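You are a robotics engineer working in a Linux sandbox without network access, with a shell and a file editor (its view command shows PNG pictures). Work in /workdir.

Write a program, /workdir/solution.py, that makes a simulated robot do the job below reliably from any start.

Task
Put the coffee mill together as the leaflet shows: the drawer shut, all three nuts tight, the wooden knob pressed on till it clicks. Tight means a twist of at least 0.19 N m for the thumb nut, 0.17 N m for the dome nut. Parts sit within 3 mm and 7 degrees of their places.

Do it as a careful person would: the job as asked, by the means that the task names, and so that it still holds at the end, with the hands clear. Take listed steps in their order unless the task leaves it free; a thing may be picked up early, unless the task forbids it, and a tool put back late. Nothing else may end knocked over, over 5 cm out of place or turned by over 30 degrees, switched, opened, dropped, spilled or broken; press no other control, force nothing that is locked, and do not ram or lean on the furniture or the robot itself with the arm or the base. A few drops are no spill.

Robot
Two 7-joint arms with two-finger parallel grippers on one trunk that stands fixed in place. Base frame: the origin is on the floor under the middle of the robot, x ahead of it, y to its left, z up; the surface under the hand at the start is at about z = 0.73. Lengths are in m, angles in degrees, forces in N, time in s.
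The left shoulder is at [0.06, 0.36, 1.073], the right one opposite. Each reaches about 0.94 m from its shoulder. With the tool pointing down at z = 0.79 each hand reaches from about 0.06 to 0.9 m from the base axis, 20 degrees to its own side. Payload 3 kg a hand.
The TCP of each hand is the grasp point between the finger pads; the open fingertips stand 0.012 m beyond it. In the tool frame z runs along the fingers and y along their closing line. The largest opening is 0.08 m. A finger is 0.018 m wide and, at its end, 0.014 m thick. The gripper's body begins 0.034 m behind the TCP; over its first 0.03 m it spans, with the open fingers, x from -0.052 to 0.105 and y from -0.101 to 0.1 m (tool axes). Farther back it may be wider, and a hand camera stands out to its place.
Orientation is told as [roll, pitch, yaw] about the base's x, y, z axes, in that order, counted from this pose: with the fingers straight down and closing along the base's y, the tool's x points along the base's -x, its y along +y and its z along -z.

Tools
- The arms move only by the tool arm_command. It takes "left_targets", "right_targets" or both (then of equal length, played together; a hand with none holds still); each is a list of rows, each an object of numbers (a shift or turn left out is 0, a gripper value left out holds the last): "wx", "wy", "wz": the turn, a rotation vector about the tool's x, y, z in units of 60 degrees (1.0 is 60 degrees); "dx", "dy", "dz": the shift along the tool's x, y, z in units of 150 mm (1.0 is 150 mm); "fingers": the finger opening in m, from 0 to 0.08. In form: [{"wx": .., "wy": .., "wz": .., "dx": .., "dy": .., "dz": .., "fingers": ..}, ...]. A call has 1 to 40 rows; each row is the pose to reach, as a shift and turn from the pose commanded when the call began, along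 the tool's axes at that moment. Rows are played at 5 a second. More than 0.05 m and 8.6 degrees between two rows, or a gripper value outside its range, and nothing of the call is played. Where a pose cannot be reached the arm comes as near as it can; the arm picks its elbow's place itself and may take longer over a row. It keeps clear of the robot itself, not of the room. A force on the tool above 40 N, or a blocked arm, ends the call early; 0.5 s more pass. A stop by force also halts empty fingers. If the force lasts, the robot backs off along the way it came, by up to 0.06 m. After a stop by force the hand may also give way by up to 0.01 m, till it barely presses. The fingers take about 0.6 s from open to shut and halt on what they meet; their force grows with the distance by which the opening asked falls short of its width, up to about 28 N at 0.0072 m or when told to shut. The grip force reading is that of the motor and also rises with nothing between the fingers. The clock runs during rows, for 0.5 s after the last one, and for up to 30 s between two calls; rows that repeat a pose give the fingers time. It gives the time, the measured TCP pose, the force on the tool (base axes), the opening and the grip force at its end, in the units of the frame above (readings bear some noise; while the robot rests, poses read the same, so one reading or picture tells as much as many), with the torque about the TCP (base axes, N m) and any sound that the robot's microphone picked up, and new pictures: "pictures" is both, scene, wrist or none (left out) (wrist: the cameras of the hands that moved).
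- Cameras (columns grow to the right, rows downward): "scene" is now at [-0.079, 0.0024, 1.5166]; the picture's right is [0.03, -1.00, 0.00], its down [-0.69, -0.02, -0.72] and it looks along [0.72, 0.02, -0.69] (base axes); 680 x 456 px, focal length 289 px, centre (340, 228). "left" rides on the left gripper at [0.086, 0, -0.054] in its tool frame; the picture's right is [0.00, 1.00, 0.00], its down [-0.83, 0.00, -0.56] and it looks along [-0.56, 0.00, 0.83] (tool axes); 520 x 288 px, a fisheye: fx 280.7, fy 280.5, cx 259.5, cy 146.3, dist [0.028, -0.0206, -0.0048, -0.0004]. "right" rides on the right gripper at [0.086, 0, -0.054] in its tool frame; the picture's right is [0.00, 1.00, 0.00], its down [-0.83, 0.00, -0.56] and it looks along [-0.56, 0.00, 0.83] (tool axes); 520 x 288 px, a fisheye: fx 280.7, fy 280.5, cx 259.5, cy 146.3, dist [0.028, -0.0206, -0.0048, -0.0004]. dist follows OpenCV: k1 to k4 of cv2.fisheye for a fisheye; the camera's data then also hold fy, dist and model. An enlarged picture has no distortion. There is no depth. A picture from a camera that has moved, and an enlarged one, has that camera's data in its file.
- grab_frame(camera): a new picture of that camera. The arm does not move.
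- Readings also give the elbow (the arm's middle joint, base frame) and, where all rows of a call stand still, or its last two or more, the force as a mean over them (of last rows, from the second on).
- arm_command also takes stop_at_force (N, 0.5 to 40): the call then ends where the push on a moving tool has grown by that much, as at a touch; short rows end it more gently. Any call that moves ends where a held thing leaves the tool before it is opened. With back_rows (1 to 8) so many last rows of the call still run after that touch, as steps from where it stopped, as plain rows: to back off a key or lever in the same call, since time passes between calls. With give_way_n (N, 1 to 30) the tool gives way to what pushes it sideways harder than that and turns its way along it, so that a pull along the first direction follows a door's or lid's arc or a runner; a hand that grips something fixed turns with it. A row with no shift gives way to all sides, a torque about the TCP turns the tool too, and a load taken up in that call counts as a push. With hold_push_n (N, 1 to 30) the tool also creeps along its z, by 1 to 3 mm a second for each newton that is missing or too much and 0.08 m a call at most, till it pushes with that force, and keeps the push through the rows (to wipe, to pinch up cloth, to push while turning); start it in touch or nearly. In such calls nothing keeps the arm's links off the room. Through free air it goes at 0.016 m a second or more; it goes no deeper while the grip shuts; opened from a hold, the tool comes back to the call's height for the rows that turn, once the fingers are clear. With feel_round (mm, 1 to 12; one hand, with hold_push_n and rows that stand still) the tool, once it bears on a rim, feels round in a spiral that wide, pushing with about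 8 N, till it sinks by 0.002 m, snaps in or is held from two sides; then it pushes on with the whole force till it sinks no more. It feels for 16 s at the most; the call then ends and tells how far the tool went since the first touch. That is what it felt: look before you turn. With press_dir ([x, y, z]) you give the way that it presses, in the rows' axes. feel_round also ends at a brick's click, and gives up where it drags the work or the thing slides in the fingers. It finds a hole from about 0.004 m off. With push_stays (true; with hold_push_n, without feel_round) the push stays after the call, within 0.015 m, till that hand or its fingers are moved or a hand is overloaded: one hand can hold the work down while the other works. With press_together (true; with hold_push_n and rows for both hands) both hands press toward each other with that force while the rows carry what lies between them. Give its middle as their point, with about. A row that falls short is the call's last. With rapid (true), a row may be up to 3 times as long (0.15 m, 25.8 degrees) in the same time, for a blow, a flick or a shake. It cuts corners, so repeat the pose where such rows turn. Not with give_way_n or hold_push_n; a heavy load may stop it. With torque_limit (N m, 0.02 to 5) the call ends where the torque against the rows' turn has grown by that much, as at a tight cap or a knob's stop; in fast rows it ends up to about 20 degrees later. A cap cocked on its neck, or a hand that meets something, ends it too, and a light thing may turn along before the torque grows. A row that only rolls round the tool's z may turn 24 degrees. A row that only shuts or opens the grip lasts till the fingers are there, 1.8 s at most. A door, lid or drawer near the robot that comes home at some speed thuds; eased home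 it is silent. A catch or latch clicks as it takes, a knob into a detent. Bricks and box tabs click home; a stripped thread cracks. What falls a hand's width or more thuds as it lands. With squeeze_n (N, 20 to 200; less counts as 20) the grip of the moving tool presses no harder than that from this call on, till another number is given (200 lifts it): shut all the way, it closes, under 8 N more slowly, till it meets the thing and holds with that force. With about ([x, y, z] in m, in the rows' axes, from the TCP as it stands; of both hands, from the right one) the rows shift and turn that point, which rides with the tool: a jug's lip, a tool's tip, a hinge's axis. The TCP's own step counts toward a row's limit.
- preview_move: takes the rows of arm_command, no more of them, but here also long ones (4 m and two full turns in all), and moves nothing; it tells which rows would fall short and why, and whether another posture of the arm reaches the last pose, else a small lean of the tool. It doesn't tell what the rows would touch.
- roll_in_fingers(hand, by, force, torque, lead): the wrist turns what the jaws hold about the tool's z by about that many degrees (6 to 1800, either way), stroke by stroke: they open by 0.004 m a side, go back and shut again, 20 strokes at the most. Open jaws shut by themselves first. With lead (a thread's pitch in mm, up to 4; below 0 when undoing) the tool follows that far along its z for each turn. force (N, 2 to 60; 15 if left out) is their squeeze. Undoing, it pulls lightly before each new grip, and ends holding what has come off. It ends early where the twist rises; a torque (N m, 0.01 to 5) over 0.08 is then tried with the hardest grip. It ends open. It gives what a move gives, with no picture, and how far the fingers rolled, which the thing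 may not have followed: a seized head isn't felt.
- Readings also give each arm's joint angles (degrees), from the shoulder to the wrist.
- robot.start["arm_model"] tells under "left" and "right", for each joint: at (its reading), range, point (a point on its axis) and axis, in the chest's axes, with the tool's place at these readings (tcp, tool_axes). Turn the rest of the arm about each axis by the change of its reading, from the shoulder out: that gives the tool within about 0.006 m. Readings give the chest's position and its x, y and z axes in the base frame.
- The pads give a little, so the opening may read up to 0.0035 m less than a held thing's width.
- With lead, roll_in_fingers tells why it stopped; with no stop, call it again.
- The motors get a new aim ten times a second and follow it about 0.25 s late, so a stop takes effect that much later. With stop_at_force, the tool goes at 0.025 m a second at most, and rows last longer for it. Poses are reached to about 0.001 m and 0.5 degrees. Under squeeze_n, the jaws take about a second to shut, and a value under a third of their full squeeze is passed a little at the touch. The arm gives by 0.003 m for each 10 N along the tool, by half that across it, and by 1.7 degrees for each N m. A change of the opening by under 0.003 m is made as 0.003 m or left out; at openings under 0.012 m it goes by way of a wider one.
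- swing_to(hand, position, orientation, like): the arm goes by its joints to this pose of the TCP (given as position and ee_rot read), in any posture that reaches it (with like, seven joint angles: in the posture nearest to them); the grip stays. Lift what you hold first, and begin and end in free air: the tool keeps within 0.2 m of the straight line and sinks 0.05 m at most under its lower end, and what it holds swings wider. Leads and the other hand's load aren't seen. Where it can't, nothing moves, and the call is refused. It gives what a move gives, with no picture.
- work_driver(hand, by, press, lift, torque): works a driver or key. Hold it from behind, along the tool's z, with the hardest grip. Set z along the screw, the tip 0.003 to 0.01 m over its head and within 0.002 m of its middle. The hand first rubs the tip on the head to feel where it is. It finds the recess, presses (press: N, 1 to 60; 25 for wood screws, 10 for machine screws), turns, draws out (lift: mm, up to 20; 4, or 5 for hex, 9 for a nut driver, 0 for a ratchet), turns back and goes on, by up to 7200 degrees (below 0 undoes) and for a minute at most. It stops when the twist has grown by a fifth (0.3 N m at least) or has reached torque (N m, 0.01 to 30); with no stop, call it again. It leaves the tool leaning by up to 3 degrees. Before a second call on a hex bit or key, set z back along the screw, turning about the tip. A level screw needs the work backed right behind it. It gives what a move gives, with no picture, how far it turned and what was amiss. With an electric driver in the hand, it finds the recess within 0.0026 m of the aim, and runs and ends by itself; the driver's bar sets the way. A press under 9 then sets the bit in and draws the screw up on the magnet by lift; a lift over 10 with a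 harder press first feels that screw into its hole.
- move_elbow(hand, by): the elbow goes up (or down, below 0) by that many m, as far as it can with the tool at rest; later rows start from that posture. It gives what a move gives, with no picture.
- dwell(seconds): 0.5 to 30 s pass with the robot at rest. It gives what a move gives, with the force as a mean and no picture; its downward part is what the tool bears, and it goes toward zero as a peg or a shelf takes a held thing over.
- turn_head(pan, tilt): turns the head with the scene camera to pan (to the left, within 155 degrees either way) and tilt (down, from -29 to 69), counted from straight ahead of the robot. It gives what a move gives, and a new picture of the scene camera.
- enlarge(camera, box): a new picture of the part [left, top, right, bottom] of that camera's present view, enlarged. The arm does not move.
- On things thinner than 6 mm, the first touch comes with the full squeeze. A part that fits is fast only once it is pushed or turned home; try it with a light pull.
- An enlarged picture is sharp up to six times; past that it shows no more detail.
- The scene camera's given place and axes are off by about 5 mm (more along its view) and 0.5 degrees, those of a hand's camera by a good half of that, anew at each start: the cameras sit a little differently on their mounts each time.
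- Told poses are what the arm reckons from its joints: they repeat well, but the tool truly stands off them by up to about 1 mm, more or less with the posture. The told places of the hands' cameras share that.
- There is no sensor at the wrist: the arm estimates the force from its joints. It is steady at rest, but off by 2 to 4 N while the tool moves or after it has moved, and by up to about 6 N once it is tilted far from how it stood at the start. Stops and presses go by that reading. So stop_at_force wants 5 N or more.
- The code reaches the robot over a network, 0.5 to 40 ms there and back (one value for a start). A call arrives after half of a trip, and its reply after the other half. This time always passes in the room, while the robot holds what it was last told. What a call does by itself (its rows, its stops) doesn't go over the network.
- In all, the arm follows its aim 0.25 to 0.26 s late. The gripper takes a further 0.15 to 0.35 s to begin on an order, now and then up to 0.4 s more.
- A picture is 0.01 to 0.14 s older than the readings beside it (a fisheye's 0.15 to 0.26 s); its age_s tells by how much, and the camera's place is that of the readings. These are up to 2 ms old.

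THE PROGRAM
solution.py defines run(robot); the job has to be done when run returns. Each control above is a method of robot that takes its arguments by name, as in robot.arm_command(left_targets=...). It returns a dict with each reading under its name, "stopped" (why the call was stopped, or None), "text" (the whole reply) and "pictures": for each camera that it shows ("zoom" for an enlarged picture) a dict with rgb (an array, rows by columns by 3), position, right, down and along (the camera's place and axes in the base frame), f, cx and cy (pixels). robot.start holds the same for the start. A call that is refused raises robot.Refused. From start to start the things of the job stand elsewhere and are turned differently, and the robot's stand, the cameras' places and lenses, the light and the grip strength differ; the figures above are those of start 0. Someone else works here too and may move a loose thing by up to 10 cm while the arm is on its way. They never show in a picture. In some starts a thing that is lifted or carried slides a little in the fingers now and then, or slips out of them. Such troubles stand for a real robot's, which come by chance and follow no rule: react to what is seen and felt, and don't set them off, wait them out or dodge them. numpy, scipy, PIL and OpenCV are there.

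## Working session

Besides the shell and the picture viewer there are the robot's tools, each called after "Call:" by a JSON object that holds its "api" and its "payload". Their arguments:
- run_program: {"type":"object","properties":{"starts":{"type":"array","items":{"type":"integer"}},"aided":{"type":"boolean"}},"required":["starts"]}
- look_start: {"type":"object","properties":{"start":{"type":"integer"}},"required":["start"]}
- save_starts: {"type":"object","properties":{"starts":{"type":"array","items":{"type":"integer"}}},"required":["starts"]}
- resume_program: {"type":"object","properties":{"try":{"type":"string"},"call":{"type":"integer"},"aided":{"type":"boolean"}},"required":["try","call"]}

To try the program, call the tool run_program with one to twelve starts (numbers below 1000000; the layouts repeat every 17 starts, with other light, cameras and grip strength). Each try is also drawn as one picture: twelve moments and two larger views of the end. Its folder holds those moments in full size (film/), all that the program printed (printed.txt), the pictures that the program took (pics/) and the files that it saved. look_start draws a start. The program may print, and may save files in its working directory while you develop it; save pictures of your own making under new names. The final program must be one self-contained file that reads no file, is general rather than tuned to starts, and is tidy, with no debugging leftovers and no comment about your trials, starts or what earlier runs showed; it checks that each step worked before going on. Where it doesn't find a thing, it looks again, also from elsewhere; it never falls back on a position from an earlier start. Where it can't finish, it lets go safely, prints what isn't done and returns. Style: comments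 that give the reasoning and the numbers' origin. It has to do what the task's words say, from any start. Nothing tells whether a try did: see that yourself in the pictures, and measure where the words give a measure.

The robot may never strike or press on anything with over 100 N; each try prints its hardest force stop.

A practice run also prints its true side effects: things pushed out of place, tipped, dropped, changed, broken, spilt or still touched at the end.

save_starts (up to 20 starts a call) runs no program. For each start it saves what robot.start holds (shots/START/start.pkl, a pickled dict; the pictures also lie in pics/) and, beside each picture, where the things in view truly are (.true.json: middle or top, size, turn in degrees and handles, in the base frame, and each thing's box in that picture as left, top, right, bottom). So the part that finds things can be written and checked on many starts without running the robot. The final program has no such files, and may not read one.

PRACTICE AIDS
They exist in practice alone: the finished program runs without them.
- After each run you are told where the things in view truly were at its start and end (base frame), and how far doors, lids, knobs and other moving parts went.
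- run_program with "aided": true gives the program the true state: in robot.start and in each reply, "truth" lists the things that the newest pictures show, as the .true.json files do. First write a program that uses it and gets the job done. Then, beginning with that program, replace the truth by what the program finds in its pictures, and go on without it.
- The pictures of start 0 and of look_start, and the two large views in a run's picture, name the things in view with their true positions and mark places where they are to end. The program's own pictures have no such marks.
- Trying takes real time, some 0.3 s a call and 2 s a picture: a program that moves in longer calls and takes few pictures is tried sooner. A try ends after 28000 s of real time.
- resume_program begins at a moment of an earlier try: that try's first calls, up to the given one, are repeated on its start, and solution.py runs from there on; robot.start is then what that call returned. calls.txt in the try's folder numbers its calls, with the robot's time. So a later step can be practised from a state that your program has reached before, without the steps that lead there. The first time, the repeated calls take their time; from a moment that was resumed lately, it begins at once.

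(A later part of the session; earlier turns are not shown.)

```bash
cd /workdir; cat src/70_handling.py
```

```text
# ------------------------------------------------------- measuring and taking

LOOK_REST = 4  # rows at rest before a picture: the arm lags by 0.26 s, and so does the camera
SEATED = 2.5 * MM  # under the 3 mm that the task allows, and half the height of the lowest rim that a part can catch on
BAND = 0.2  # y of the middle of the left half of the work
# Stations (x, y, z, yaw, lean) from which a hand's camera sees a band of the table, y counted from its
# middle: from the front and from outside; then from inside and from behind, which shows what the mill hides.
SURVEY = (((0.65, 0, 1.05, 0, -10), (0.72, 0.06, 1.03, -70, -14)),
          ((0.72, -0.06, 1.05, 60, -14), (0.82, -0.02, 1.04, -170, -20)))


class Handler:
    def __init__(self, robot):
        self.link = Link(robot)
        self.hands = self.left, self.right = Hand(self.link, "left"), Hand(self.link, "right")
        self.bench = Bench()

    def use(self, hand):
        """Gets the other hand out of this one's way."""
        self.bench.park(self.left if hand is self.right else self.right)

    def empty_hands(self):
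        return [hand for hand in (self.right, self.left) if not hand.part]

    def scan(self, hand, band, stations):
        """Plans of a band of the table, from those of the stations that the hand reaches; all as for the left hand."""
        plans, side = [], hand.outward
        middle, half = np.array([TABLE_FRONT + 0.22, band * side]), np.array([0.22, 0.23])
        for x, y, z, yaw, lean in stations:
            station = stance([x, (band + y) * side, z], yaw * side, lean)
            if hand.reaches(station, FULL_STRETCH):
                self.bench.travel(hand, station, rest=LOOK_REST, fingers=WIDE)
                tiles = [hand.look(spot, 0.145) for spot in grid([0.63, 0.85], (band + np.array([-0.1, 0.12])) * side, [TABLE])]
                plans.append(Plan(tiles, middle - half, middle + half))
        return plans

    def survey(self, near=None):
        """Looks over the table with the empty hands, from more sides while a part is missing. Gives the plans.

        near: where a lost part was last; the first looks are centred on that.
        """
        bench, plans = self.bench, {hand: [] for hand in self.empty_hands()}
        for stations, spot in [(stations, near) for stations in SURVEY] + [(SURVEY[0], None)] * (near is not None):
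            untouched = not any(part.pose for part in bench.parts)
            for hand in plans:
                band = BAND if spot is None else spot[1] * hand.outward
                if band > -0.12:
                    if not untouched:
                        self.use(hand)
                    plans[hand] += self.scan(hand, np.clip(band, 0, 0.32), stations)
            every = sum(plans.values(), [])
            bench.confirm(every, 3)
            bench.identify(every, not untouched)
            if not any(part.lost for part in bench.parts):
                break
        return plans

    def sight(self, hand, part, margin=6 * MM, focus=None):
        """A view of a part, or of the ball (middle, radius) of it that matters."""
        middle, radius = focus or (part.middle, part.shape.radius)
        return hand.look(middle, radius + margin, self.bench.things(part))

    def sights(self, hand, part, stations, fingers=None, focus=None):
        views = []
        for station in stations:
            self.bench.travel(hand, station, rest=LOOK_REST, fingers=fingers)
            views.append(self.sight(hand, part, focus=focus))
        return views

    def hover(self, hand, point, least):
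        """The lowest level, from `least` up, at which the hand can turn right round over a point."""
        for level in least + np.arange(0, 0.2, 0.005):
            poses = [stance([*point[:2], level], yaw) for yaw in range(0, 360, 20)]
            if self.bench.free_round(hand, poses, hand.gap) > 16 * MM:
                break
        return level

    def both_sides(self, hand, point, least, yaw):
        """Two stations over a point, the second at this yaw. From two sides, height and distance come apart."""
        level, yaw = self.hover(hand, point, least), hand.unwound(yaw)
        other = yaw - 140 * np.sign(yaw + 30 * hand.outward + 0.1)
        other = np.clip(other * -hand.outward, -70, 200) * -hand.outward
        return [stance([*point[:2], level], angle) for angle in (other, yaw)]

    def abreast(self, hand, station, aside):
        """A station, after those so far to its left and right that the hand can get to."""
        sides = [station @ Pose([0, shift, 0]) for shift in (aside, -aside)]
        return [side for side in sides if hand.reaches(side, FULL_STRETCH)
                and self.bench.free_round(hand, [side], WIDE) > 10 * MM] + [station]

    def calibrate(self, hand, part):
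        """Finds how the camera sits on its mount, from views of one part from all round, near and far."""
        views = []
        level = self.hover(hand, part.middle, part.top + 25 * MM)
        for yaw, back, aside, up in ((-65, 0, 0, 0), (15, 25, 30, 0), (95, 0, 0, 0), (175, 25, -30, 0), (70, 30, 0, 80)):
            turned = stance([*part.middle[:2], level + up * MM], -yaw * hand.outward)
            self.bench.travel(hand, turned @ Pose([back * MM, aside * MM, 0]), rest=LOOK_REST)
            views.append(self.sight(hand, part, 12 * MM))
        fit = fit_mount(views, part.shape, part.pose)
        if not fit.sure:
            raise Astray(part)
        part.pose, hand.eye = upright(fit.pose.p, fit.pose.yaw), hand.eye @ fit.mount
        return fit.mount

    def refit(self, part, views, reach=4, rise=0.5):
        """Fits a part to the views; it may be off by reach (mm and degrees), and by rise in height."""
        spread = (reach, reach, rise, 0, 0, reach)
        start = views[0].settle(part.shape, part.pose, 2 * reach)
        fit = max((fit_shape(views, part.shape, pose, spread, within) for pose, within in ((start, 2), (part.pose, reach))),
                  key=lambda fit: sum(fit.support))
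        if not fit.sure:
            raise Astray(part)
        part.pose, part.lost = fit.pose, False

    def measure(self, hand, part, stations, fingers=None, focus=None, **limits):
        self.refit(part, self.sights(hand, part, stations, fingers, focus), **limits)

    def unmoved(self, hand, part):
        """Whether one look from where the hand is shows a part within 2 mm of where it was."""
        view = self.sight(hand, part)
        fit = fit_shape([view], part.shape, part.pose, (2, 2, 1, 0, 0, 1), 2)
        return fit.sure and view.across(part.shape, fit.pose, part.pose) < 2 * MM

    def check_load(self, hand):
        """Looks whether the held part has slid in the fingers, and notes how it sits. Tells whether it was made out."""
        shape, held = hand.part.shape, hand.held
        view = hand.look(hand.load.at(shape.middle), shape.radius + 8 * MM, self.bench.things())
        view.camera, view.screens = hand.eye, [(other, hand.pose.inverse() @ pose) for other, pose in view.screens]
        spread = (1, 1, 1, 1, 2, 2)
        # Between flat pads a part can slide in x and z, and swing about the closing line.
        swung = [held.swung([0, pitch, 0], np.zeros(3)) for pitch in np.arange(-18, 19, 3 if shape.radius < 30 * MM else 1.5)]
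        stayed = fit_shape([view], shape, held, spread, 1.5)
        slid = best_fit([view], shape, swung, grid(np.arange(-10, 11), [0], np.arange(-14, 9)) * MM, spread, 1.5)
        fit = slid if slid.support[0] > stayed.support[0] + 0.05 else stayed
        # The picture and the grip agree to 1 mm, and to a degree more for a long part.
        if fit.sure and view.across(shape, fit.pose, held) > 1 * MM + 0.015 * shape.radius:
            hand.held = fit.pose
        return fit.sure

    def take(self, part, grip, lift=15 * MM):
        """Measures a part, grips it and lifts it."""
        hand, hold = grip.hand, grip.hold
        self.use(hand)
        goal = part.pose @ grip.pose
        if goal.tilt < 1 and part.shape.round:
            stations = self.both_sides(hand, part.middle, part.top + 30 * MM, goal.yaw)
        else:
            stations = self.abreast(hand, goal.raised(part.top + 70 * MM - goal.p[2]), 60 * MM)
        self.measure(hand, part, stations, hold.opening)
        goal = part.pose @ grip.pose
        # A last look from just above, in case someone has moved it meanwhile.
        self.bench.travel(hand, goal.raised(part.top + 20 * MM - goal.p[2]), rest=LOOK_REST)
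        if not self.unmoved(hand, part):
            raise Astray(part)
        if hand.go(goal, stride=5 * MM, stop_at_force=8) or hand.miss(goal)[0] < 2 * MM:
            hand.trim(goal)
            hand.set_fingers(0.0, 6)
        if abs(hand.gap - hold.width) > 4 * MM:
            hand.set_fingers(hold.opening, 4)
            raise Astray(part)
        held = hand.pose.inverse() @ part.pose
        part.held, hand.part, hand.grip = True, part, grip
        hand.held = held.shifted([0, -held.at(hold.point)[1], 0])  # the jaws draw it to their middle
        hand.go(goal.raised(lift), stride=8 * MM)

    def relay(self, part, takers):
        """Moves a part to a place where one of the takers can take it to fit it."""
        if part.fallen:
            return self.stand_up(part)
        things = self.bench.things(part)
        for hand in sorted(self.empty_hands(), key=lambda hand: flat(part.middle - hand.shoulder)):
            for grip in find_grips(hand, part, part.pose, things, fitting=False)[:4]:
                spot = self.bench.free_spot(part, grip, takers)
                if spot:
                    self.take(part, grip)
                    return self.set_down(hand, spot)
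        raise Trouble(f"no hand can get at the {part.name}")

    def stand_up(self, part):
        """Sets a fallen part on its foot; one that stands on its head is first laid on its side."""
        ways = [way for hand in self.empty_hands() for way in self.bench.ways_up(part, hand)]
        if not ways:
            raise Trouble(f"the {part.name} has fallen where no hand can raise it")
        _, grip, pose = min(ways, key=lambda way: way[0])
        self.take(part, grip)
        self.set_down(grip.hand, pose)
        if pose.tilt > 30:
            raise Astray(part)

    def grip_for(self, part, hand):
        """The grip with which a hand is to fit a part, which is first brought within its reach."""
        for _ in range(4):
            if part.lost:
                raise Astray(part)
            for grip in find_grips(hand, part, part.pose, self.bench.things(part)):
                return grip
            self.relay(part, [hand])
        raise Trouble(f"the {part.name} cannot be brought within reach")

    def let_go(self, hand):
        hand.unload()
        hand.set_fingers(hand.grip.hold.opening, 4)
        hand.go(hand.aim.raised(40 * MM), stride=15 * MM, rest=LOOK_REST)

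    def lower(self, hand, *way):
        """Sinks the held part along its way: the poses at which it enters something, and last its seat.

        Tells whether it got there.
        """
        *entries, seat = way
        for entry in entries:
            if not hand.go(hand.bearing(entry, 2), stride=5 * MM, stop_at_force=8):
                break
            hand.trim(hand.bearing(entry, 2), hand.held.p)
        # The force reads up to 4 N off once the arm moves, so a first stop may be a false one.
        for force in 6, 9:
            hand.go(hand.bearing(seat, -1.5), stride=3 * MM, stop_at_force=force)
            if hand.load.p[2] - seat.p[2] < SEATED - (force == 6) * MM:
                return True
        return False

    def peck(self, hand, seat):
        """Tries a part that has caught on a rim a little to each side, lifted each time so that it drags nothing."""
        for aside, angle in grid([0.9, 1.8], np.arange(0, 360, 60)):
            tried = seat.shifted(yawed(angle + 30 * aside) @ [aside * MM, 0, 0])
            rim = tried.raised(hand.load.p[2] - seat.p[2] + 1 * MM)
            hand.go(hand.aim.raised(3 * MM))
            if self.lower(hand, rim, tried):
                return True
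        return False

    def set_down(self, hand, pose):
        part = hand.part
        self.bench.travel(hand, hand.bearing(pose, 20), rest=LOOK_REST)
        self.check_load(hand)
        self.lower(hand, pose)
        self.let_go(hand)
        part.pose = upright([*part.pose.p[:2], TABLE], part.pose.yaw)

    def put_back(self, hand):
        """Sets the held part down on the table, where it was taken if there is still room."""
        part, bench = hand.part, self.bench
        free = apart(part.shape, part.pose, bench.things()) > 10 * MM
        spot = part.pose if free else bench.free_spot(part, hand.grip, [hand])
        if not spot:
            raise Trouble(f"there is no room to set the {part.name} down")
        self.use(hand)
        self.set_down(hand, spot)
```

```bash
cd /workdir; cat src/60_bench.py
```

```text
# ------------------------------------------------------------------ the bench

TABLE_FRONT = 0.53  # x of its edge
FOUND = 0.4  # merit from which a part counts as seen in a plan
FAR_LEANS = (0, 15, -20, -35, -46)  # for merely moving a part; at -46 the arm reaches farthest


class Hold:
    """A way to take a part: the TCP's place in its frame, its width there and how much wider the jaws open (mm).

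    across: the hand's yaws in the part's frame (None if any will do).
    """

    def __init__(self, point, width, spare=16, across=None):
        self.point, self.across = np.array(point) * MM, across
        self.width, self.opening = width * MM, (width + spare) * MM


class Grip:
    """A hand's pose on a hold, in the part's frame."""

    def __init__(self, hand, hold, pose):
        self.hand, self.hold, self.pose = hand, hold, pose


class Part:
    """holds: the first serves to fit it, with the hand at one of the leans; the others only to move it.

    cover: the share of its picture that has its material's hue (upright steel faces mirror the table).
    falls: the tilts at which its profile lets it lie; waist: how far from its foot (mm) it is then taken.
    """

    def __init__(self, name, shape, material, *holds, leans=(0,), cover=0.7, falls=(), waist=0):
        self.name, self.shape, self.holds, self.leans = name, shape, holds, leans
        self.material, self.cover, self.waist = material, cover, waist * MM * UP
        tilted = [Pose(R=turn([0, tilt, 0])) for tilt in falls]
        self.rests = [Pose()] + [pose.raised(-pose.at(shape.hull)[:, 2].min()) for pose in tilted]
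        self.base = self.place = None  # once it is in the mill, its place is counted from the case
        self.goal = None  # where it is let go in the mill, counted likewise
        self.lost = True  # its pose, if it has one, is then only the last that was known
        self.held = self.done = False

    @property
    def pose(self):
        return self.base.pose @ self.place if self.base else self.place

    @pose.setter
    def pose(self, pose):
        self.place = self.base.pose.inverse() @ pose if self.base else pose

    def rest_on(self, base, pose):
        self.base = base
        self.pose = pose

    @property
    def middle(self):
        return self.pose.at(self.shape.middle)

    @property
    def top(self):
        return float(self.pose.at(self.shape.hull)[:, 2].max())

    @property
    def fallen(self):
        return self.pose.tilt > 30


def headroom(points, floor=TABLE):
    """How far the points keep above the table, or before its edge."""
    return float(np.maximum(points[:, 2] - floor, TABLE_FRONT - points[:, 0]).min())


def off_the_table(pose):
    """A hand's pose, raised if need be: leaning, a corner of the fingertip hangs lower than its end did."""
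    return pose.raised(max(0, TABLE + 1.5 * MM - pose.at(hand_points(0)[len(HAND_BODY):])[:, 2].min()))


def room(points, things):
    """The least distance from the points to a thing (shape, pose); 0.1 m if it is more."""
    low, high, least = points.min(axis=0), points.max(axis=0), 0.1
    for shape, pose in things:
        middle = pose.at(shape.middle)
        if np.linalg.norm(middle - np.clip(middle, low, high)) < shape.radius + least:
            least = min(least, shape.distance(pose.local(points)))
    return least


def apart(shape, pose, things):
    """The least distance between a shape and the things."""
    return min([room(pose.at(shape.hull), things)] + [room(at.at(other.hull), [(shape, pose)]) for other, at in things])


def hand_room(hand, poses, points, things):
    """The least room round these points of a hand, and round its forearm, at these poses."""
    wrists = np.array([hand.wrist(pose, bend) for pose in poses for bend in (0, 0.8)])
    forearm = np.vstack([wrists + along * unit(hand.shoulder - wrists) for along in (0, 0.06, 0.12, 0.18)])
    return min(room(np.vstack([pose.at(points) for pose in poses]), things), room(forearm, things) - 0.06)


def find_grips(hand, part, pose, things, fitting=True):
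    """The grips that a hand has on a part at this pose, the best first: to fit it, or just to move it."""
    found = []
    for hold in [] if pose.tilt > 30 else part.holds[:1] if fitting else part.holds:
        radial = heading(pose.p - hand.shoulder)
        yaws = radial + np.arange(0, 360, 15) if hold.across is None else pose.yaw + np.array(hold.across)
        points = hand_points(hold.opening)
        for lean, yaw in grid(part.leans if fitting else FAR_LEANS, yaws):
            grip = off_the_table(stance(pose.at(hold.point), yaw, lean))
            if not hand.reaches(grip) and not fitting:  # the last 6 mm are won with the fingertips
                grip = grip @ Pose(6 * MM * UP * (hold.width > 0.02))
            if hand.reaches(grip, STRETCH if fitting else FULL_STRETCH):
                free = hand_room(hand, [grip, grip.raised(30 * MM)], points, things)
                strain = abs(wrap(yaw + 25 * hand.outward)) * 0.02 + abs(lean) * 0.1 + 8 * (not hand.reaches(grip))
                if free > 4 * MM:
                    found.append((strain - min(free / MM, 15), Grip(hand, hold, pose.inverse() @ grip)))
    return [grip for _, grip in sorted(found, key=lambda row: row[0])]


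class Bench:
    """Where the parts are, and the ways between them."""

    def __init__(self):
        # The fingertips end 12 mm under the TCP: 1.5 mm over the table, or 1 mm over a shoulder.
        # The case is taken between its bore and its right side, the drawer by its left wall.
        self.case = Part("case", CASE, WOOD, Hold((0, -44.5, 89), 49, 11, [0]))
        self.drawer = Part("drawer", DRAWER, WOOD, Hold((28, 51.85, 36), 5, across=[0]), leans=(15,))
        self.ring_burr = Part("ring burr", RING_BURR, STEEL, Hold((0, 0, 29.5), 53.7), falls=(70, 180), waist=22)
        self.cone_burr = Part("cone burr", CONE_BURR, STEEL, Hold((0, 0, 88), 10), cover=0.08, falls=(96.6,), waist=42)
        # The spindle comes up 42 mm over the hopper's grip: only a leaning palm lets it pass.
        self.hopper = Part("hopper", HOPPER, WOOD, Hold((0, 0, 50), 30.4, 6, [0, 180]), leans=(-36,))
        self.thumb_nuts = [Part("thumb nut", THUMB_NUT, BRASS, Hold((0, 0, 19), 24), falls=(66, 90, 180), waist=18)
                           for _ in STUDS]
        self.bush = Part("brass bush", BUSH, BRASS, Hold((0, 0, 19), 22), falls=(53, 90, 180), waist=12)
        self.setting_ring = Part("setting ring", SETTING_RING, STEEL, Hold((0, 0, 13.5), 34))
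        self.collar = Part("steel collar", COLLAR, STEEL, Hold((0, 0, 13.5), 18), falls=(90,), waist=9)
        self.crank = Part("crank", CRANK, STEEL, Hold((0, -22, 13.5), 17.6, across=[90]), Hold((0, -CRANK_THROW, 25), 7.8))
        self.dome_nut = Part("dome nut", DOME_NUT, STEEL, Hold((0, 0, 15), 24.4), falls=(61, 90, 180), waist=15)
        self.knob = Part("wooden knob", KNOB, WOOD, Hold((0, 0, 30), 28.2), falls=(78.5,), waist=27)
        self.parts = [self.case, self.drawer, self.ring_burr, self.cone_burr, self.hopper, *self.thumb_nuts,
                      self.bush, self.setting_ring, self.collar, self.crank, self.dome_nut, self.knob]
        self.site = None  # where the case is to stand

    def standing(self, *skip):
        return [part for part in self.parts if not (part.lost or part.held or part in skip)]

    def things(self, *skip):
        return [(part.shape, part.pose) for part in self.standing(*skip)]

    def identify(self, plans, fallen):
        """Finds the lost parts in the plans, the large ones first; also on their sides if they may have fallen."""
        missing = [part for part in self.parts if part.lost]
        groups = [[part] for part in missing if not part.shape.round] + [[part for part in missing if part.shape.round]]
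        for group in groups:
            sightings, riders = [], [part for part in self.parts if part.base in group]
            for plan in plans:
                plan.screen(self.things(*riders))
                for shape, part in {part.shape: part for part in group}.items():
                    for rest in part.rests if fallen else part.rests[:1]:
                        sightings += [(merit, shape, pose, plan) for merit, pose in plan.seek(part, rest)]
                if len(group) == 1 and any(row[0] > 0.75 for row in sightings):
                    break

            def votes(sighting):  # small parts can pass for one another in one view, but not in two
                _, shape, pose, _ = sighting
                same = [row for row in sightings if row[1] is shape and flat(row[2].p - pose.p) < 14 * MM
                        and row[2].R[:, 2] @ pose.R[:, 2] > 0.95]
                return sighting[0] + shape.round * sum(
                    max([0] + [row[0] for row in same if row[3] is plan]) for plan in plans if plan is not sighting[3])

            for merit, shape, pose, _ in sorted(sightings, key=lambda row: (-round(votes(row), 3), -row[0])):
                for part in group:
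                    if merit > FOUND and part.shape is shape and part.lost and apart(shape, pose, self.things(*riders)) > -3 * MM:
                        part.pose, part.lost = pose, False

    def confirm(self, plans, reach):
        """Fits the loose parts to the plans anew; those that are no longer there are lost.

        A lost part is taken back only on better evidence, and not at all if it can fall over.
        """
        for part in self.parts:
            if part.pose and not (part.base or part.held or part.lost and part.rests[1:]):
                for plan in plans:
                    plan.screen(self.things(part))
                rated = [plan.rate(part, part.pose, reach) for plan in plans if plan.shows(part.shape, part.pose)]
                if rated:
                    merit, pose = max(rated, key=lambda row: row[0])
                    part.lost = merit < FOUND + 0.2 * part.lost
                    if not part.lost:
                        part.pose = pose

    def free_round(self, hand, poses, gap):
        """The least room round a hand and its load at these poses. A lost part may stand anywhere."""
        points = hand_points(gap)
        if hand.part:
            points = np.vstack([points, hand.held.at(hand.part.shape.hull)])
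        floor = max([TABLE] + [part.top for part in self.parts if part.lost and part.pose])
        return min(hand_room(hand, poses, points, self.things()), *(headroom(pose.at(points), floor) for pose in poses))

    def travel(self, hand, goal, rest=0, fingers=None):
        """Up, across and down, no higher than it takes to pass 15 mm clear of everything."""
        gap = max(hand.gap, fingers or 0)

        def clear(poses, level):
            return self.free_round(hand, [pose.raised(level - pose.p[2]) for pose in poses], gap) > 15 * MM

        way = [hand.aim, *hand.between(hand.aim, goal.raised(hand.aim.p[2] - goal.p[2]), 20 * MM)]
        levels = max(hand.aim.p[2], goal.p[2]) + np.arange(0, 0.25, 0.015)
        level = next((level for level in levels if clear(way, level)), levels[-1])
        path = [way[0].raised(level - way[0].p[2]), goal.raised(level - goal.p[2]), goal]
        # A load goes slowly and stays low till it has to rise, so that it comes to no harm if it is dropped.
        for k in range(len(way) - 1 if hand.part else 0, 0, -1):
            path[0] = way[k].raised(level - way[k].p[2])
            while level - 0.015 >= hand.aim.p[2] and clear(way[:k + 1], level - 0.015):
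                level -= 0.015
            path[:0] = [way[k - 1].raised(level - way[k].p[2]), way[k].raised(level - way[k].p[2])]
        if path[0].p[2] > hand.aim.p[2] + 0.1 * MM and not hand.go(path[0]):
            raise Trouble("a hand met something on its way up")
        hand.raise_elbow()
        stride = (20 if hand.part else 40) * MM
        for poses in path[1:], [goal]:  # after a wide turn of the wrist the arm may need a second go
            if not hand.go(*poses, stride=stride, rest=rest, fingers=fingers):
                break
            if hand.miss(goal)[0] < 6 * MM:
                return
            if hand.miss(goal)[0] > 20 * MM:
                break
        raise Trouble("a hand did not get where it was sent")

    def park(self, hand):
        """Takes a hand to its own side; one with a load stays low over the table."""
        home = stance([0.48, 0.33 * hand.outward, 1.0], 0)
        if hand.part:
            home = Pose([0.62, 0.33 * hand.outward, TABLE + 0.1], hand.aim.R)
        if hand.miss(home)[0] > 0.01:
            self.travel(hand, home)

    # The case stands at the limit of both arms' reach, so it is first brought to a site near
    # the table's front edge, square to the robot; the drawer then comes in from over that edge.

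    def in_the_way(self, part, site, hands):
        """Whether a part has to be moved before the mill grows at the site."""
        if apart(part.shape, part.pose, [(CASE, site), (DRAWER, site.shifted([-0.19, 0, 0]))]) < 12 * MM:
            return True
        things = self.things(part, self.case, self.drawer)
        now, then = (any(find_grips(hand, part, part.pose, things + mill, False) for hand in hands)
                     for mill in ([], self.mill_at(site, part)))
        return now and not then

    def mill_at(self, site, part):
        """The bulk of the mill by the time that a part's turn comes."""
        later = self.parts.index(part) > self.parts.index(self.cone_burr)
        return [(CASE, site)] + [(CONE_BURR, site.raised(0.063))] * later

    def choose_site(self, hands):
        """The site that asks for the fewest parts to be moved."""
        costs = []
        for x, y in grid(TABLE_FRONT + np.array([0.1, 0.12, 0.14]), np.arange(-0.04, 0.101, 0.01)):
            site, cost = upright([x, y, TABLE]), 3 * abs(y - 0.03) + 3 * abs(x - 0.65)
            for part in self.standing(self.case, self.drawer):
                if flat(part.middle - site.p) < 0.24:
                    things = self.things(part, self.case, self.drawer) + self.mill_at(site, part)
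                    gap = apart(part.shape, part.pose, [(CASE, site)])
                    cost += gap < 12 * MM or not any(find_grips(hand, part, part.pose, things) for hand in hands)
                    cost += 5 * max(0, 0.06 - gap)
            costs.append((cost, site))
        return min(costs, key=lambda row: row[0])[1]

    def free_spot(self, part, grip, takers):
        """The nearest place where this grip can set a part down, and one of the takers take it to fit it."""
        others = self.things(part)
        mill = [] if self.case.done else self.mill_at(self.site, self.knob)
        things = others + mill
        spots = grid(np.arange(0.57, 0.78, 0.02), np.arange(-0.38, 0.381, 0.02), [TABLE])
        # A long part is set square to the robot, which is how its holds are easiest to reach.
        yaws = part.pose.yaw + np.array([0, 40, -40]) if part.shape.round else [0.0]
        for spot in sorted(spots, key=lambda spot: flat(spot - part.pose.p)):
            for pose in (upright(spot, yaw) for yaw in yaws):
                held = pose @ grip.pose
                if (pose.at(part.shape.hull)[:, 0].min() > TABLE_FRONT + 0.025 and grip.hand.reaches(held)
                        and apart(part.shape, pose, things) > 35 * MM
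                        and hand_room(grip.hand, [held, held.raised(0.03)], hand_points(grip.hold.opening), others) > 0.01
                        and any(len(find_grips(hand, part, pose, things)) > 3 * part.shape.round for hand in takers)):
                    return pose
        return None

    def ways_up(self, part, hand):
        """The ways for a hand to raise a fallen part by a quarter turn or so, as (lean, grip, pose).

        The hand ends leaning far, so the part is set down at the table's edge, with the hand out over the floor.
        """
        shape, things, hold = part.shape, self.things(part), part.holds[0]
        points, on_its_head = hand_points(hold.opening), part.pose.tilt > 135
        tops = np.arange(0, 180, 30) if on_its_head else [heading(part.pose.R[:, 2])]
        taken = things + ([] if self.case.done or not self.site else self.mill_at(self.site, part))
        for top, side, lean in grid(tops, [1, -1], FAR_LEANS):
            there = off_the_table(stance(part.pose.at(part.waist), top + 180 * (side < 0), lean))
            if (not hand.reaches(there, FULL_STRETCH) or shape.distance(part.pose.local(there.at(HAND_BODY))) < 0
                    or hand_room(hand, [there, there.raised(0.03)], points, things) < 4 * MM):
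                continue
            held, lean = there.inverse() @ part.pose, lean + side * (90 if on_its_head else part.pose.tilt)
            for y in sorted(hand.outward * np.arange(0.1, 0.39, 0.02), key=lambda y: abs(y - part.pose.p[1])):
                edge = stance([TABLE_FRONT + 0.03, y, TABLE], 180 * (lean < 0), lean)
                edge = off_the_table(edge.raised(TABLE - (edge @ held).at(shape.hull)[:, 2].min()))
                if (abs(lean) < 95 and hand.reaches(edge) and headroom(edge.at(HAND_BODY)) > 4 * MM
                        and apart(shape, edge @ held, taken) > 30 * MM and hand_room(hand, [edge], points, things) > 0.01):
                    yield abs(lean), Grip(hand, hold, held.inverse()), edge @ held
                    break
```

```bash
cd /workdir; cat src/45_find.py src/20_parts.py
```

```text
# ------------------------------------------------------------- finding things

TABLE = 0.73
# Hues (red and blue against green, as in View.tones), counted from the table's.
HUES = np.array([(0, 0), (0.13, 0.15), (0.75, -0.2), (0.3, -0.5)])
PLAIN, STEEL, WOOD, BRASS, GLARE, TAKEN = range(6)  # copper counts as wood


def in_sight(view, points, things):
    """Which of the points are neither in nor behind one of the things."""
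    free = np.ones(len(points), bool)
    for shape, pose in things:
        free[free] = ~shape.hides(pose.local(points[free]), pose.local(view.camera.p))
    return free


class Plan(View):
    """Views from one place, joined into one that looks straight down on the table from corner low to high."""

    def __init__(self, tiles, low, high, step=0.5 * MM):
        self.low, self.high, self.source, self.gripper = low, high, tiles[0].camera, tiles[0].screens
        low, high = low - (0.02, 0.1), high + (0.05, 0.1)  # tall things lean out of the area
        eye = self.source.p
        camera, f = Pose(eye, [[0, -1, 0], [-1, 0, 0], [0, 0, -1]]), (eye[2] - TABLE) / step
        size, centre = np.round((high - low)[::-1] / step).astype(int).tolist(), (high - eye[:2])[::-1] / step

        def lens(f, centre):
            return np.array([[f, 0, centre[0] - 0.5], [0, f, centre[1] - 0.5], [0, 0, 1]])

        total = weight = 0
        for tile in tiles:
            warp = lens(f, centre) @ camera.R.T @ tile.camera.R @ np.linalg.inv(lens(tile.f, tile.centre))
            inward = [np.minimum(np.arange(n), np.arange(n)[::-1]) for n in tile.rgb.shape[:2]]
            share = cv2.warpPerspective(np.minimum.outer(*inward).astype(np.float32) ** 2, warp, size)[..., None]
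            total, weight = total + share * cv2.warpPerspective(tile.rgb, warp, size), weight + share
        rgb, seen = total / np.maximum(weight, 1), weight[..., 0] > 1
        rgb[~seen] = np.median(rgb[seen], axis=0)
        super().__init__({"rgb": rgb.astype(np.uint8), "f": f, "cx": centre[0], "cy": centre[1]}, camera, self.gripper)
        self.least_blur = max(tile.least_blur for tile in tiles)
        # The table fills most of the view. Lamps of different colour tint it, so its hue is taken patch by patch.
        tones = cv2.GaussianBlur(self.tones, (0, 0), 2)
        hues = tones[..., 1:] - np.median(tones[seen][::50, 1:], axis=0)
        bare = (np.linalg.norm(hues[::10, ::10], axis=2, keepdims=True) < 0.15).astype(np.float32)
        sums = cv2.GaussianBlur(np.dstack([hues[::10, ::10] * bare, bare]), (0, 0), 6)
        hues -= cv2.resize(sums[..., :2] / (sums[..., 2:] + 0.01), size)
        self.hues = np.uint8(np.argmin([np.linalg.norm(hues - hue, axis=2) for hue in np.float32(HUES)], axis=0))
        self.hues[tones[..., 0] > np.log(215)] = GLARE
        self.materials = self.hues

    def remount(self, mount):
        """Takes a correction of the camera's place on the hand into account."""
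        self.camera = self.source @ mount @ self.source.inverse() @ self.camera
        self.source = self.source @ mount

    def screen(self, things):
        """Marks what is explained by things already known."""
        self.screens, self.materials = self.gripper + things, self.hues.copy()
        for shape, pose in things:
            outline = cv2.convexHull(self.project(pose.at(shape.hull)).round().astype(np.int32))
            cv2.fillConvexPoly(self.materials, outline, TAKEN)
            cv2.polylines(self.materials, [outline], True, TAKEN, 12)

    def pick(self, image, pixels):
        columns, rows = np.clip(pixels.round().astype(int), 0, np.array(image.shape[::-1]) - 1).T
        return image[rows, columns]

    def shows(self, shape, pose):
        """Whether most of a shape would be in view at this pose."""
        middle = pose.at(shape.middle)[:2]
        return ((self.low < middle) & (middle < self.high)).all() and \
            in_sight(self, pose.at(shape.hull[::4]), self.screens).mean() > 0.55

    def hue_merit(self, part, pose):
        """From 0 to 1: whether the part's hue lies within its outline, and the table's round it."""
        corners = self.project(pose.at(part.shape.hull))
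        margin = 8 * MM * self.scale(pose.p)
        pixels = grid(*np.linspace(corners.min(axis=0) - margin, corners.max(axis=0) + margin, 24).T)
        seen = self.pick(self.materials, pixels)
        pixels, seen = pixels[seen < GLARE], seen[seen < GLARE]
        around = in_sight(self, self.ground(pixels, TABLE - MM), [(part.shape, pose)])
        if around.all() or not around.any():
            return 0.0
        alike, bare = np.mean(seen[~around] == part.material), np.mean(seen[around] == PLAIN)
        return min(1, 0.2 + alike / part.cover) * min(1, 0.1 + 1.2 * bare)

    def rate(self, part, pose, reach):
        """Fits a part near a pose on the table: (merit from 0 to 1, pose)."""
        # The camera's height is some mm off, which shows as a height of the thing.
        fit = fit_shape([self], part.shape, pose, (reach, reach, 3, 0, 0, 3), reach)
        fit = fit_shape([self], part.shape, fit.pose, (2, 2, 6, 0, 0, 3), 1)
        pose = Pose(self.ground(self.project(fit.pose.p), pose.p[2]), fit.pose.R)
        return fit.support[0] * self.hue_merit(part, pose) * self.shows(part.shape, pose), pose

    def peaks(self, part, rest, yaws, slack):
        """Poses on the table at which a part's outline lies on edges, as (score, pose)."""
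        shape, middle, found = part.shape, rest.at(part.shape.middle), []
        places = grid(*(np.arange(a, b, 1.4 * slack) for a, b in zip(self.low, self.high)), [TABLE + middle[2]])
        # Only where enough of its hue lies round its top.
        window = int(min((shape.high - shape.low)[:2]) * self.scale(places[0]))
        alike = (self.materials == part.material) | (self.materials == GLARE)
        density = cv2.blur(alike.astype(np.float32), (window, window))
        top = middle[2] if len(yaws) == 1 else 0
        places = places[self.pick(density, self.project(places + UP * top)) > 0.45 * part.cover]
        screens, self.screens = self.screens, []
        while len(places):  # a shape shows about the same edges over 0.15 m
            near = (abs(places - places[0]) < [0.15, 0.12, 1]).all(axis=1)
            centre = places[near].mean(axis=0)
            shifts, places = places[near] - centre, places[~near]
            for yaw in yaws:
                pose = upright(centre, yaw) @ rest.shifted(-middle)
                scores = self.match(shape, pose, shifts, slack)
                for _ in range(3 if len(yaws) == 1 else 1):
                    best = shifts[scores.argmax()]
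                    found.append((scores.max(), pose.shifted(best)))
                    scores = scores * (np.linalg.norm(shifts - best, axis=1) > 0.6 * shape.girth)
        self.screens = screens
        return sorted(found, key=lambda row: -row[0])

    def seek(self, part, rest):
        """The likeliest poses of a part that rests on the table in this way, as (merit, pose)."""
        shape = part.shape
        slack, yaws = max(1.2 * MM, shape.radius / 20), np.arange(0, 360, 5 if shape.radius > 30 * MM else 12)
        if shape is CASE:  # it is much the same from all sides; its front is the one that faces the robot
            yaws = np.arange(-45, 45, 5)
        elif shape.round and rest.tilt % 180 < 1:
            slack, yaws = 1.2 * MM, [0]
        starts = [(score * self.hue_merit(part, pose), pose) for score, pose in self.peaks(part, rest, yaws, slack)[:12]]
        starts = sorted((row for row in starts if row[0] > 0.3), key=lambda row: -row[0])
        return [self.rate(part, pose, 1.5 * slack / MM) for _, pose in starts[:4]]


# ------------------------------------------------------------------ the parts
# Sizes in mm, measured in enlarged pictures. Each frame has its origin in the middle
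# of the part's foot, z up, as the part stands on the table and later in the mill.

STUDS = {"near": (-50.0, 50.0), "far": (50.0, -50.0)}  # the case's x runs from front to back
STUD = [(85, 3), (100, 3), (101, 2)]
CRANK_THROW = 92.4
EAR = 70.7  # half the studs' diagonal

CASE = Shape(
    3.0,
    slab(73.5, 0.6, 7, show="b"),
    slab(64.8, 10, 76.5, show="u"),
    slab(69, 76.5, 84.7, show="bt"),
    box(-64.8, 57, -55, 55, 10, 54, cut=True, show="tu", sides=[0, 3]),
    bore(21.9, 76.5, 85.1, rims=[1]),
    *(Round(STUD, at, rims=[2]) for at in STUDS.values()))

# The drawer's origin is behind its front panel, x pointing into the case.
DRAWER = Shape(
    2.5,
    box(0, 114.1, -54.35, 54.35, 0, 38, sides=[0, 1, 2]),
    box(-7.9, 0, -58.8, 58.8, 0, 45.5),
    box(0, 109.1, -49.35, 49.35, 4, 38, cut=True, show="t", sides=[0, 1, 2]),
    Round([(0, 4.7), (9, 4.7), (9, 8.6), (16.6, 8.6)], rims=[], frame=Pose([-7.9, 0, 23.4], turn([0, -90, 0]))))

RING_BURR = Shape(1.5, Round([(0, 21), (16, 21), (16, 26.85), (24, 26.85)], rims=[0, 3]), bore(17.8, 0, 24, rims=[1]))

CONE_BURR = Shape(
    1.0,
    Round([(0, 15.2), (4, 15.2), (25.5, 8), (25.5, 5), (95, 5), (96, 4.1)], rims=[0, 2]),
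    Round([(96, 3.6), (103.3, 3.6)], rims=[], outline=False),
    Round([(103.3, 2.5), (113, 2.5), (114, 1.5)], rims=[2]))
# The square for the crank, near the top of the cone burr's spindle.
SQUARE = Shape(0.35, slab(3.1, 96, 102.8), Round([(102.8, 2.5), (114, 2.5)], rims=[], outline=False))

# The hopper's x runs along the bridge, its y along the ears.
HOPPER = Shape(
    1.5,
    Round([(0, 34), (9, 34), (9, 24.7), (20, 32.6), (24, 33.8), (42, 39.1)], rims=[0, 1, 5]),
    Round([(12, 20), (42, 36.45)], cut=True, rims=[1]),
    box(-10.9, 10.9, -EAR, EAR, 0, 4.9, show="bt", sides=[1, 3]),
    *(Round([(0, 10.9), (4.9, 10.9)], (0, y), rims=[]) for y in (-EAR, EAR)),
    *(bore(3.5, 0, 4.9, at=(0, y), rims=[1]) for y in (-EAR, EAR)),
    Prism([(-38.4, -6), (-3, -15.2), (3, -15.2), (38.4, -6), (38.4, 6), (3, 15.2), (-3, 15.2), (-38.4, 6)],
          42, 47, show="t"),
    bore(8.05, 42, 47, rims=[1]))

THUMB_NUT = Shape(0.8, Round([(0, 6.6), (12.4, 6.6), (12.4, 12.1), (21.7, 12.1)], rims=[0, 2, 3]))
BUSH = Shape(0.8, Round([(0, 7.25), (5, 7.25), (5, 11), (13, 11)], rims=[0, 2, 3]), bore(5.27, 0, 13, rims=[1]))
SETTING_RING = Shape(1.0, Round([(0, 17.1), (8, 17.1)]), bore(5.27, 0, 8, rims=[1]))
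COLLAR = Shape(0.7, Round([(0, 8.9), (9.8, 8.9)]), bore(5.27, 0, 10, rims=[1]))

# The crank's origin is under its square hole, the pin toward -y.
CRANK = Shape(
    1.2,
    Round([(0, 10.4), (8.3, 10.4)], rims=[]),
    Prism([(-9.3, -5.5), (-5.7, -97), (-2.9, -100.7), (2.9, -100.7), (5.7, -97), (9.3, -5.5)],
          0, 8.3, show="bt", sides=range(5)),
    slab(3.43, 0, 8.3, cut=True, show="t"),
    Round([(8.3, 3.9), (25, 3.9), (26.3, 2.8)], (0, -CRANK_THROW), rims=[2]))

DOME_NUT = Shape(0.8, Round([(0, 8), (7.8, 8), (7.8, 12.3), (17.6, 12.3), (21.5, 7.1), (23, 2)], rims=[0, 2, 3]))
KNOB = Shape(1.0, Round([(0.3, 8.75), (8, 8.75), (12, 9.5), (17, 11.4), (22, 13.3), (27, 14.2), (32, 13.8),
                         (36, 12.3), (39, 9), (40, 4)], rims=[0]))


def gripper_shape(gap):
    """Palm and fingers in the hand's frame, a little oversize: they only serve to mask what they hide."""
    half = gap / 2 / MM - 0.5
    fingers = [box(-11, 11, *sorted((side * half, side * (half + thick))), low, high)
               for side in (1, -1) for thick, low, high in ((16, -13, 8), (28, 8, 34))]
    return Shape(8.0, box(-20, 20, -101, 101, 33, 60), *fingers)
```

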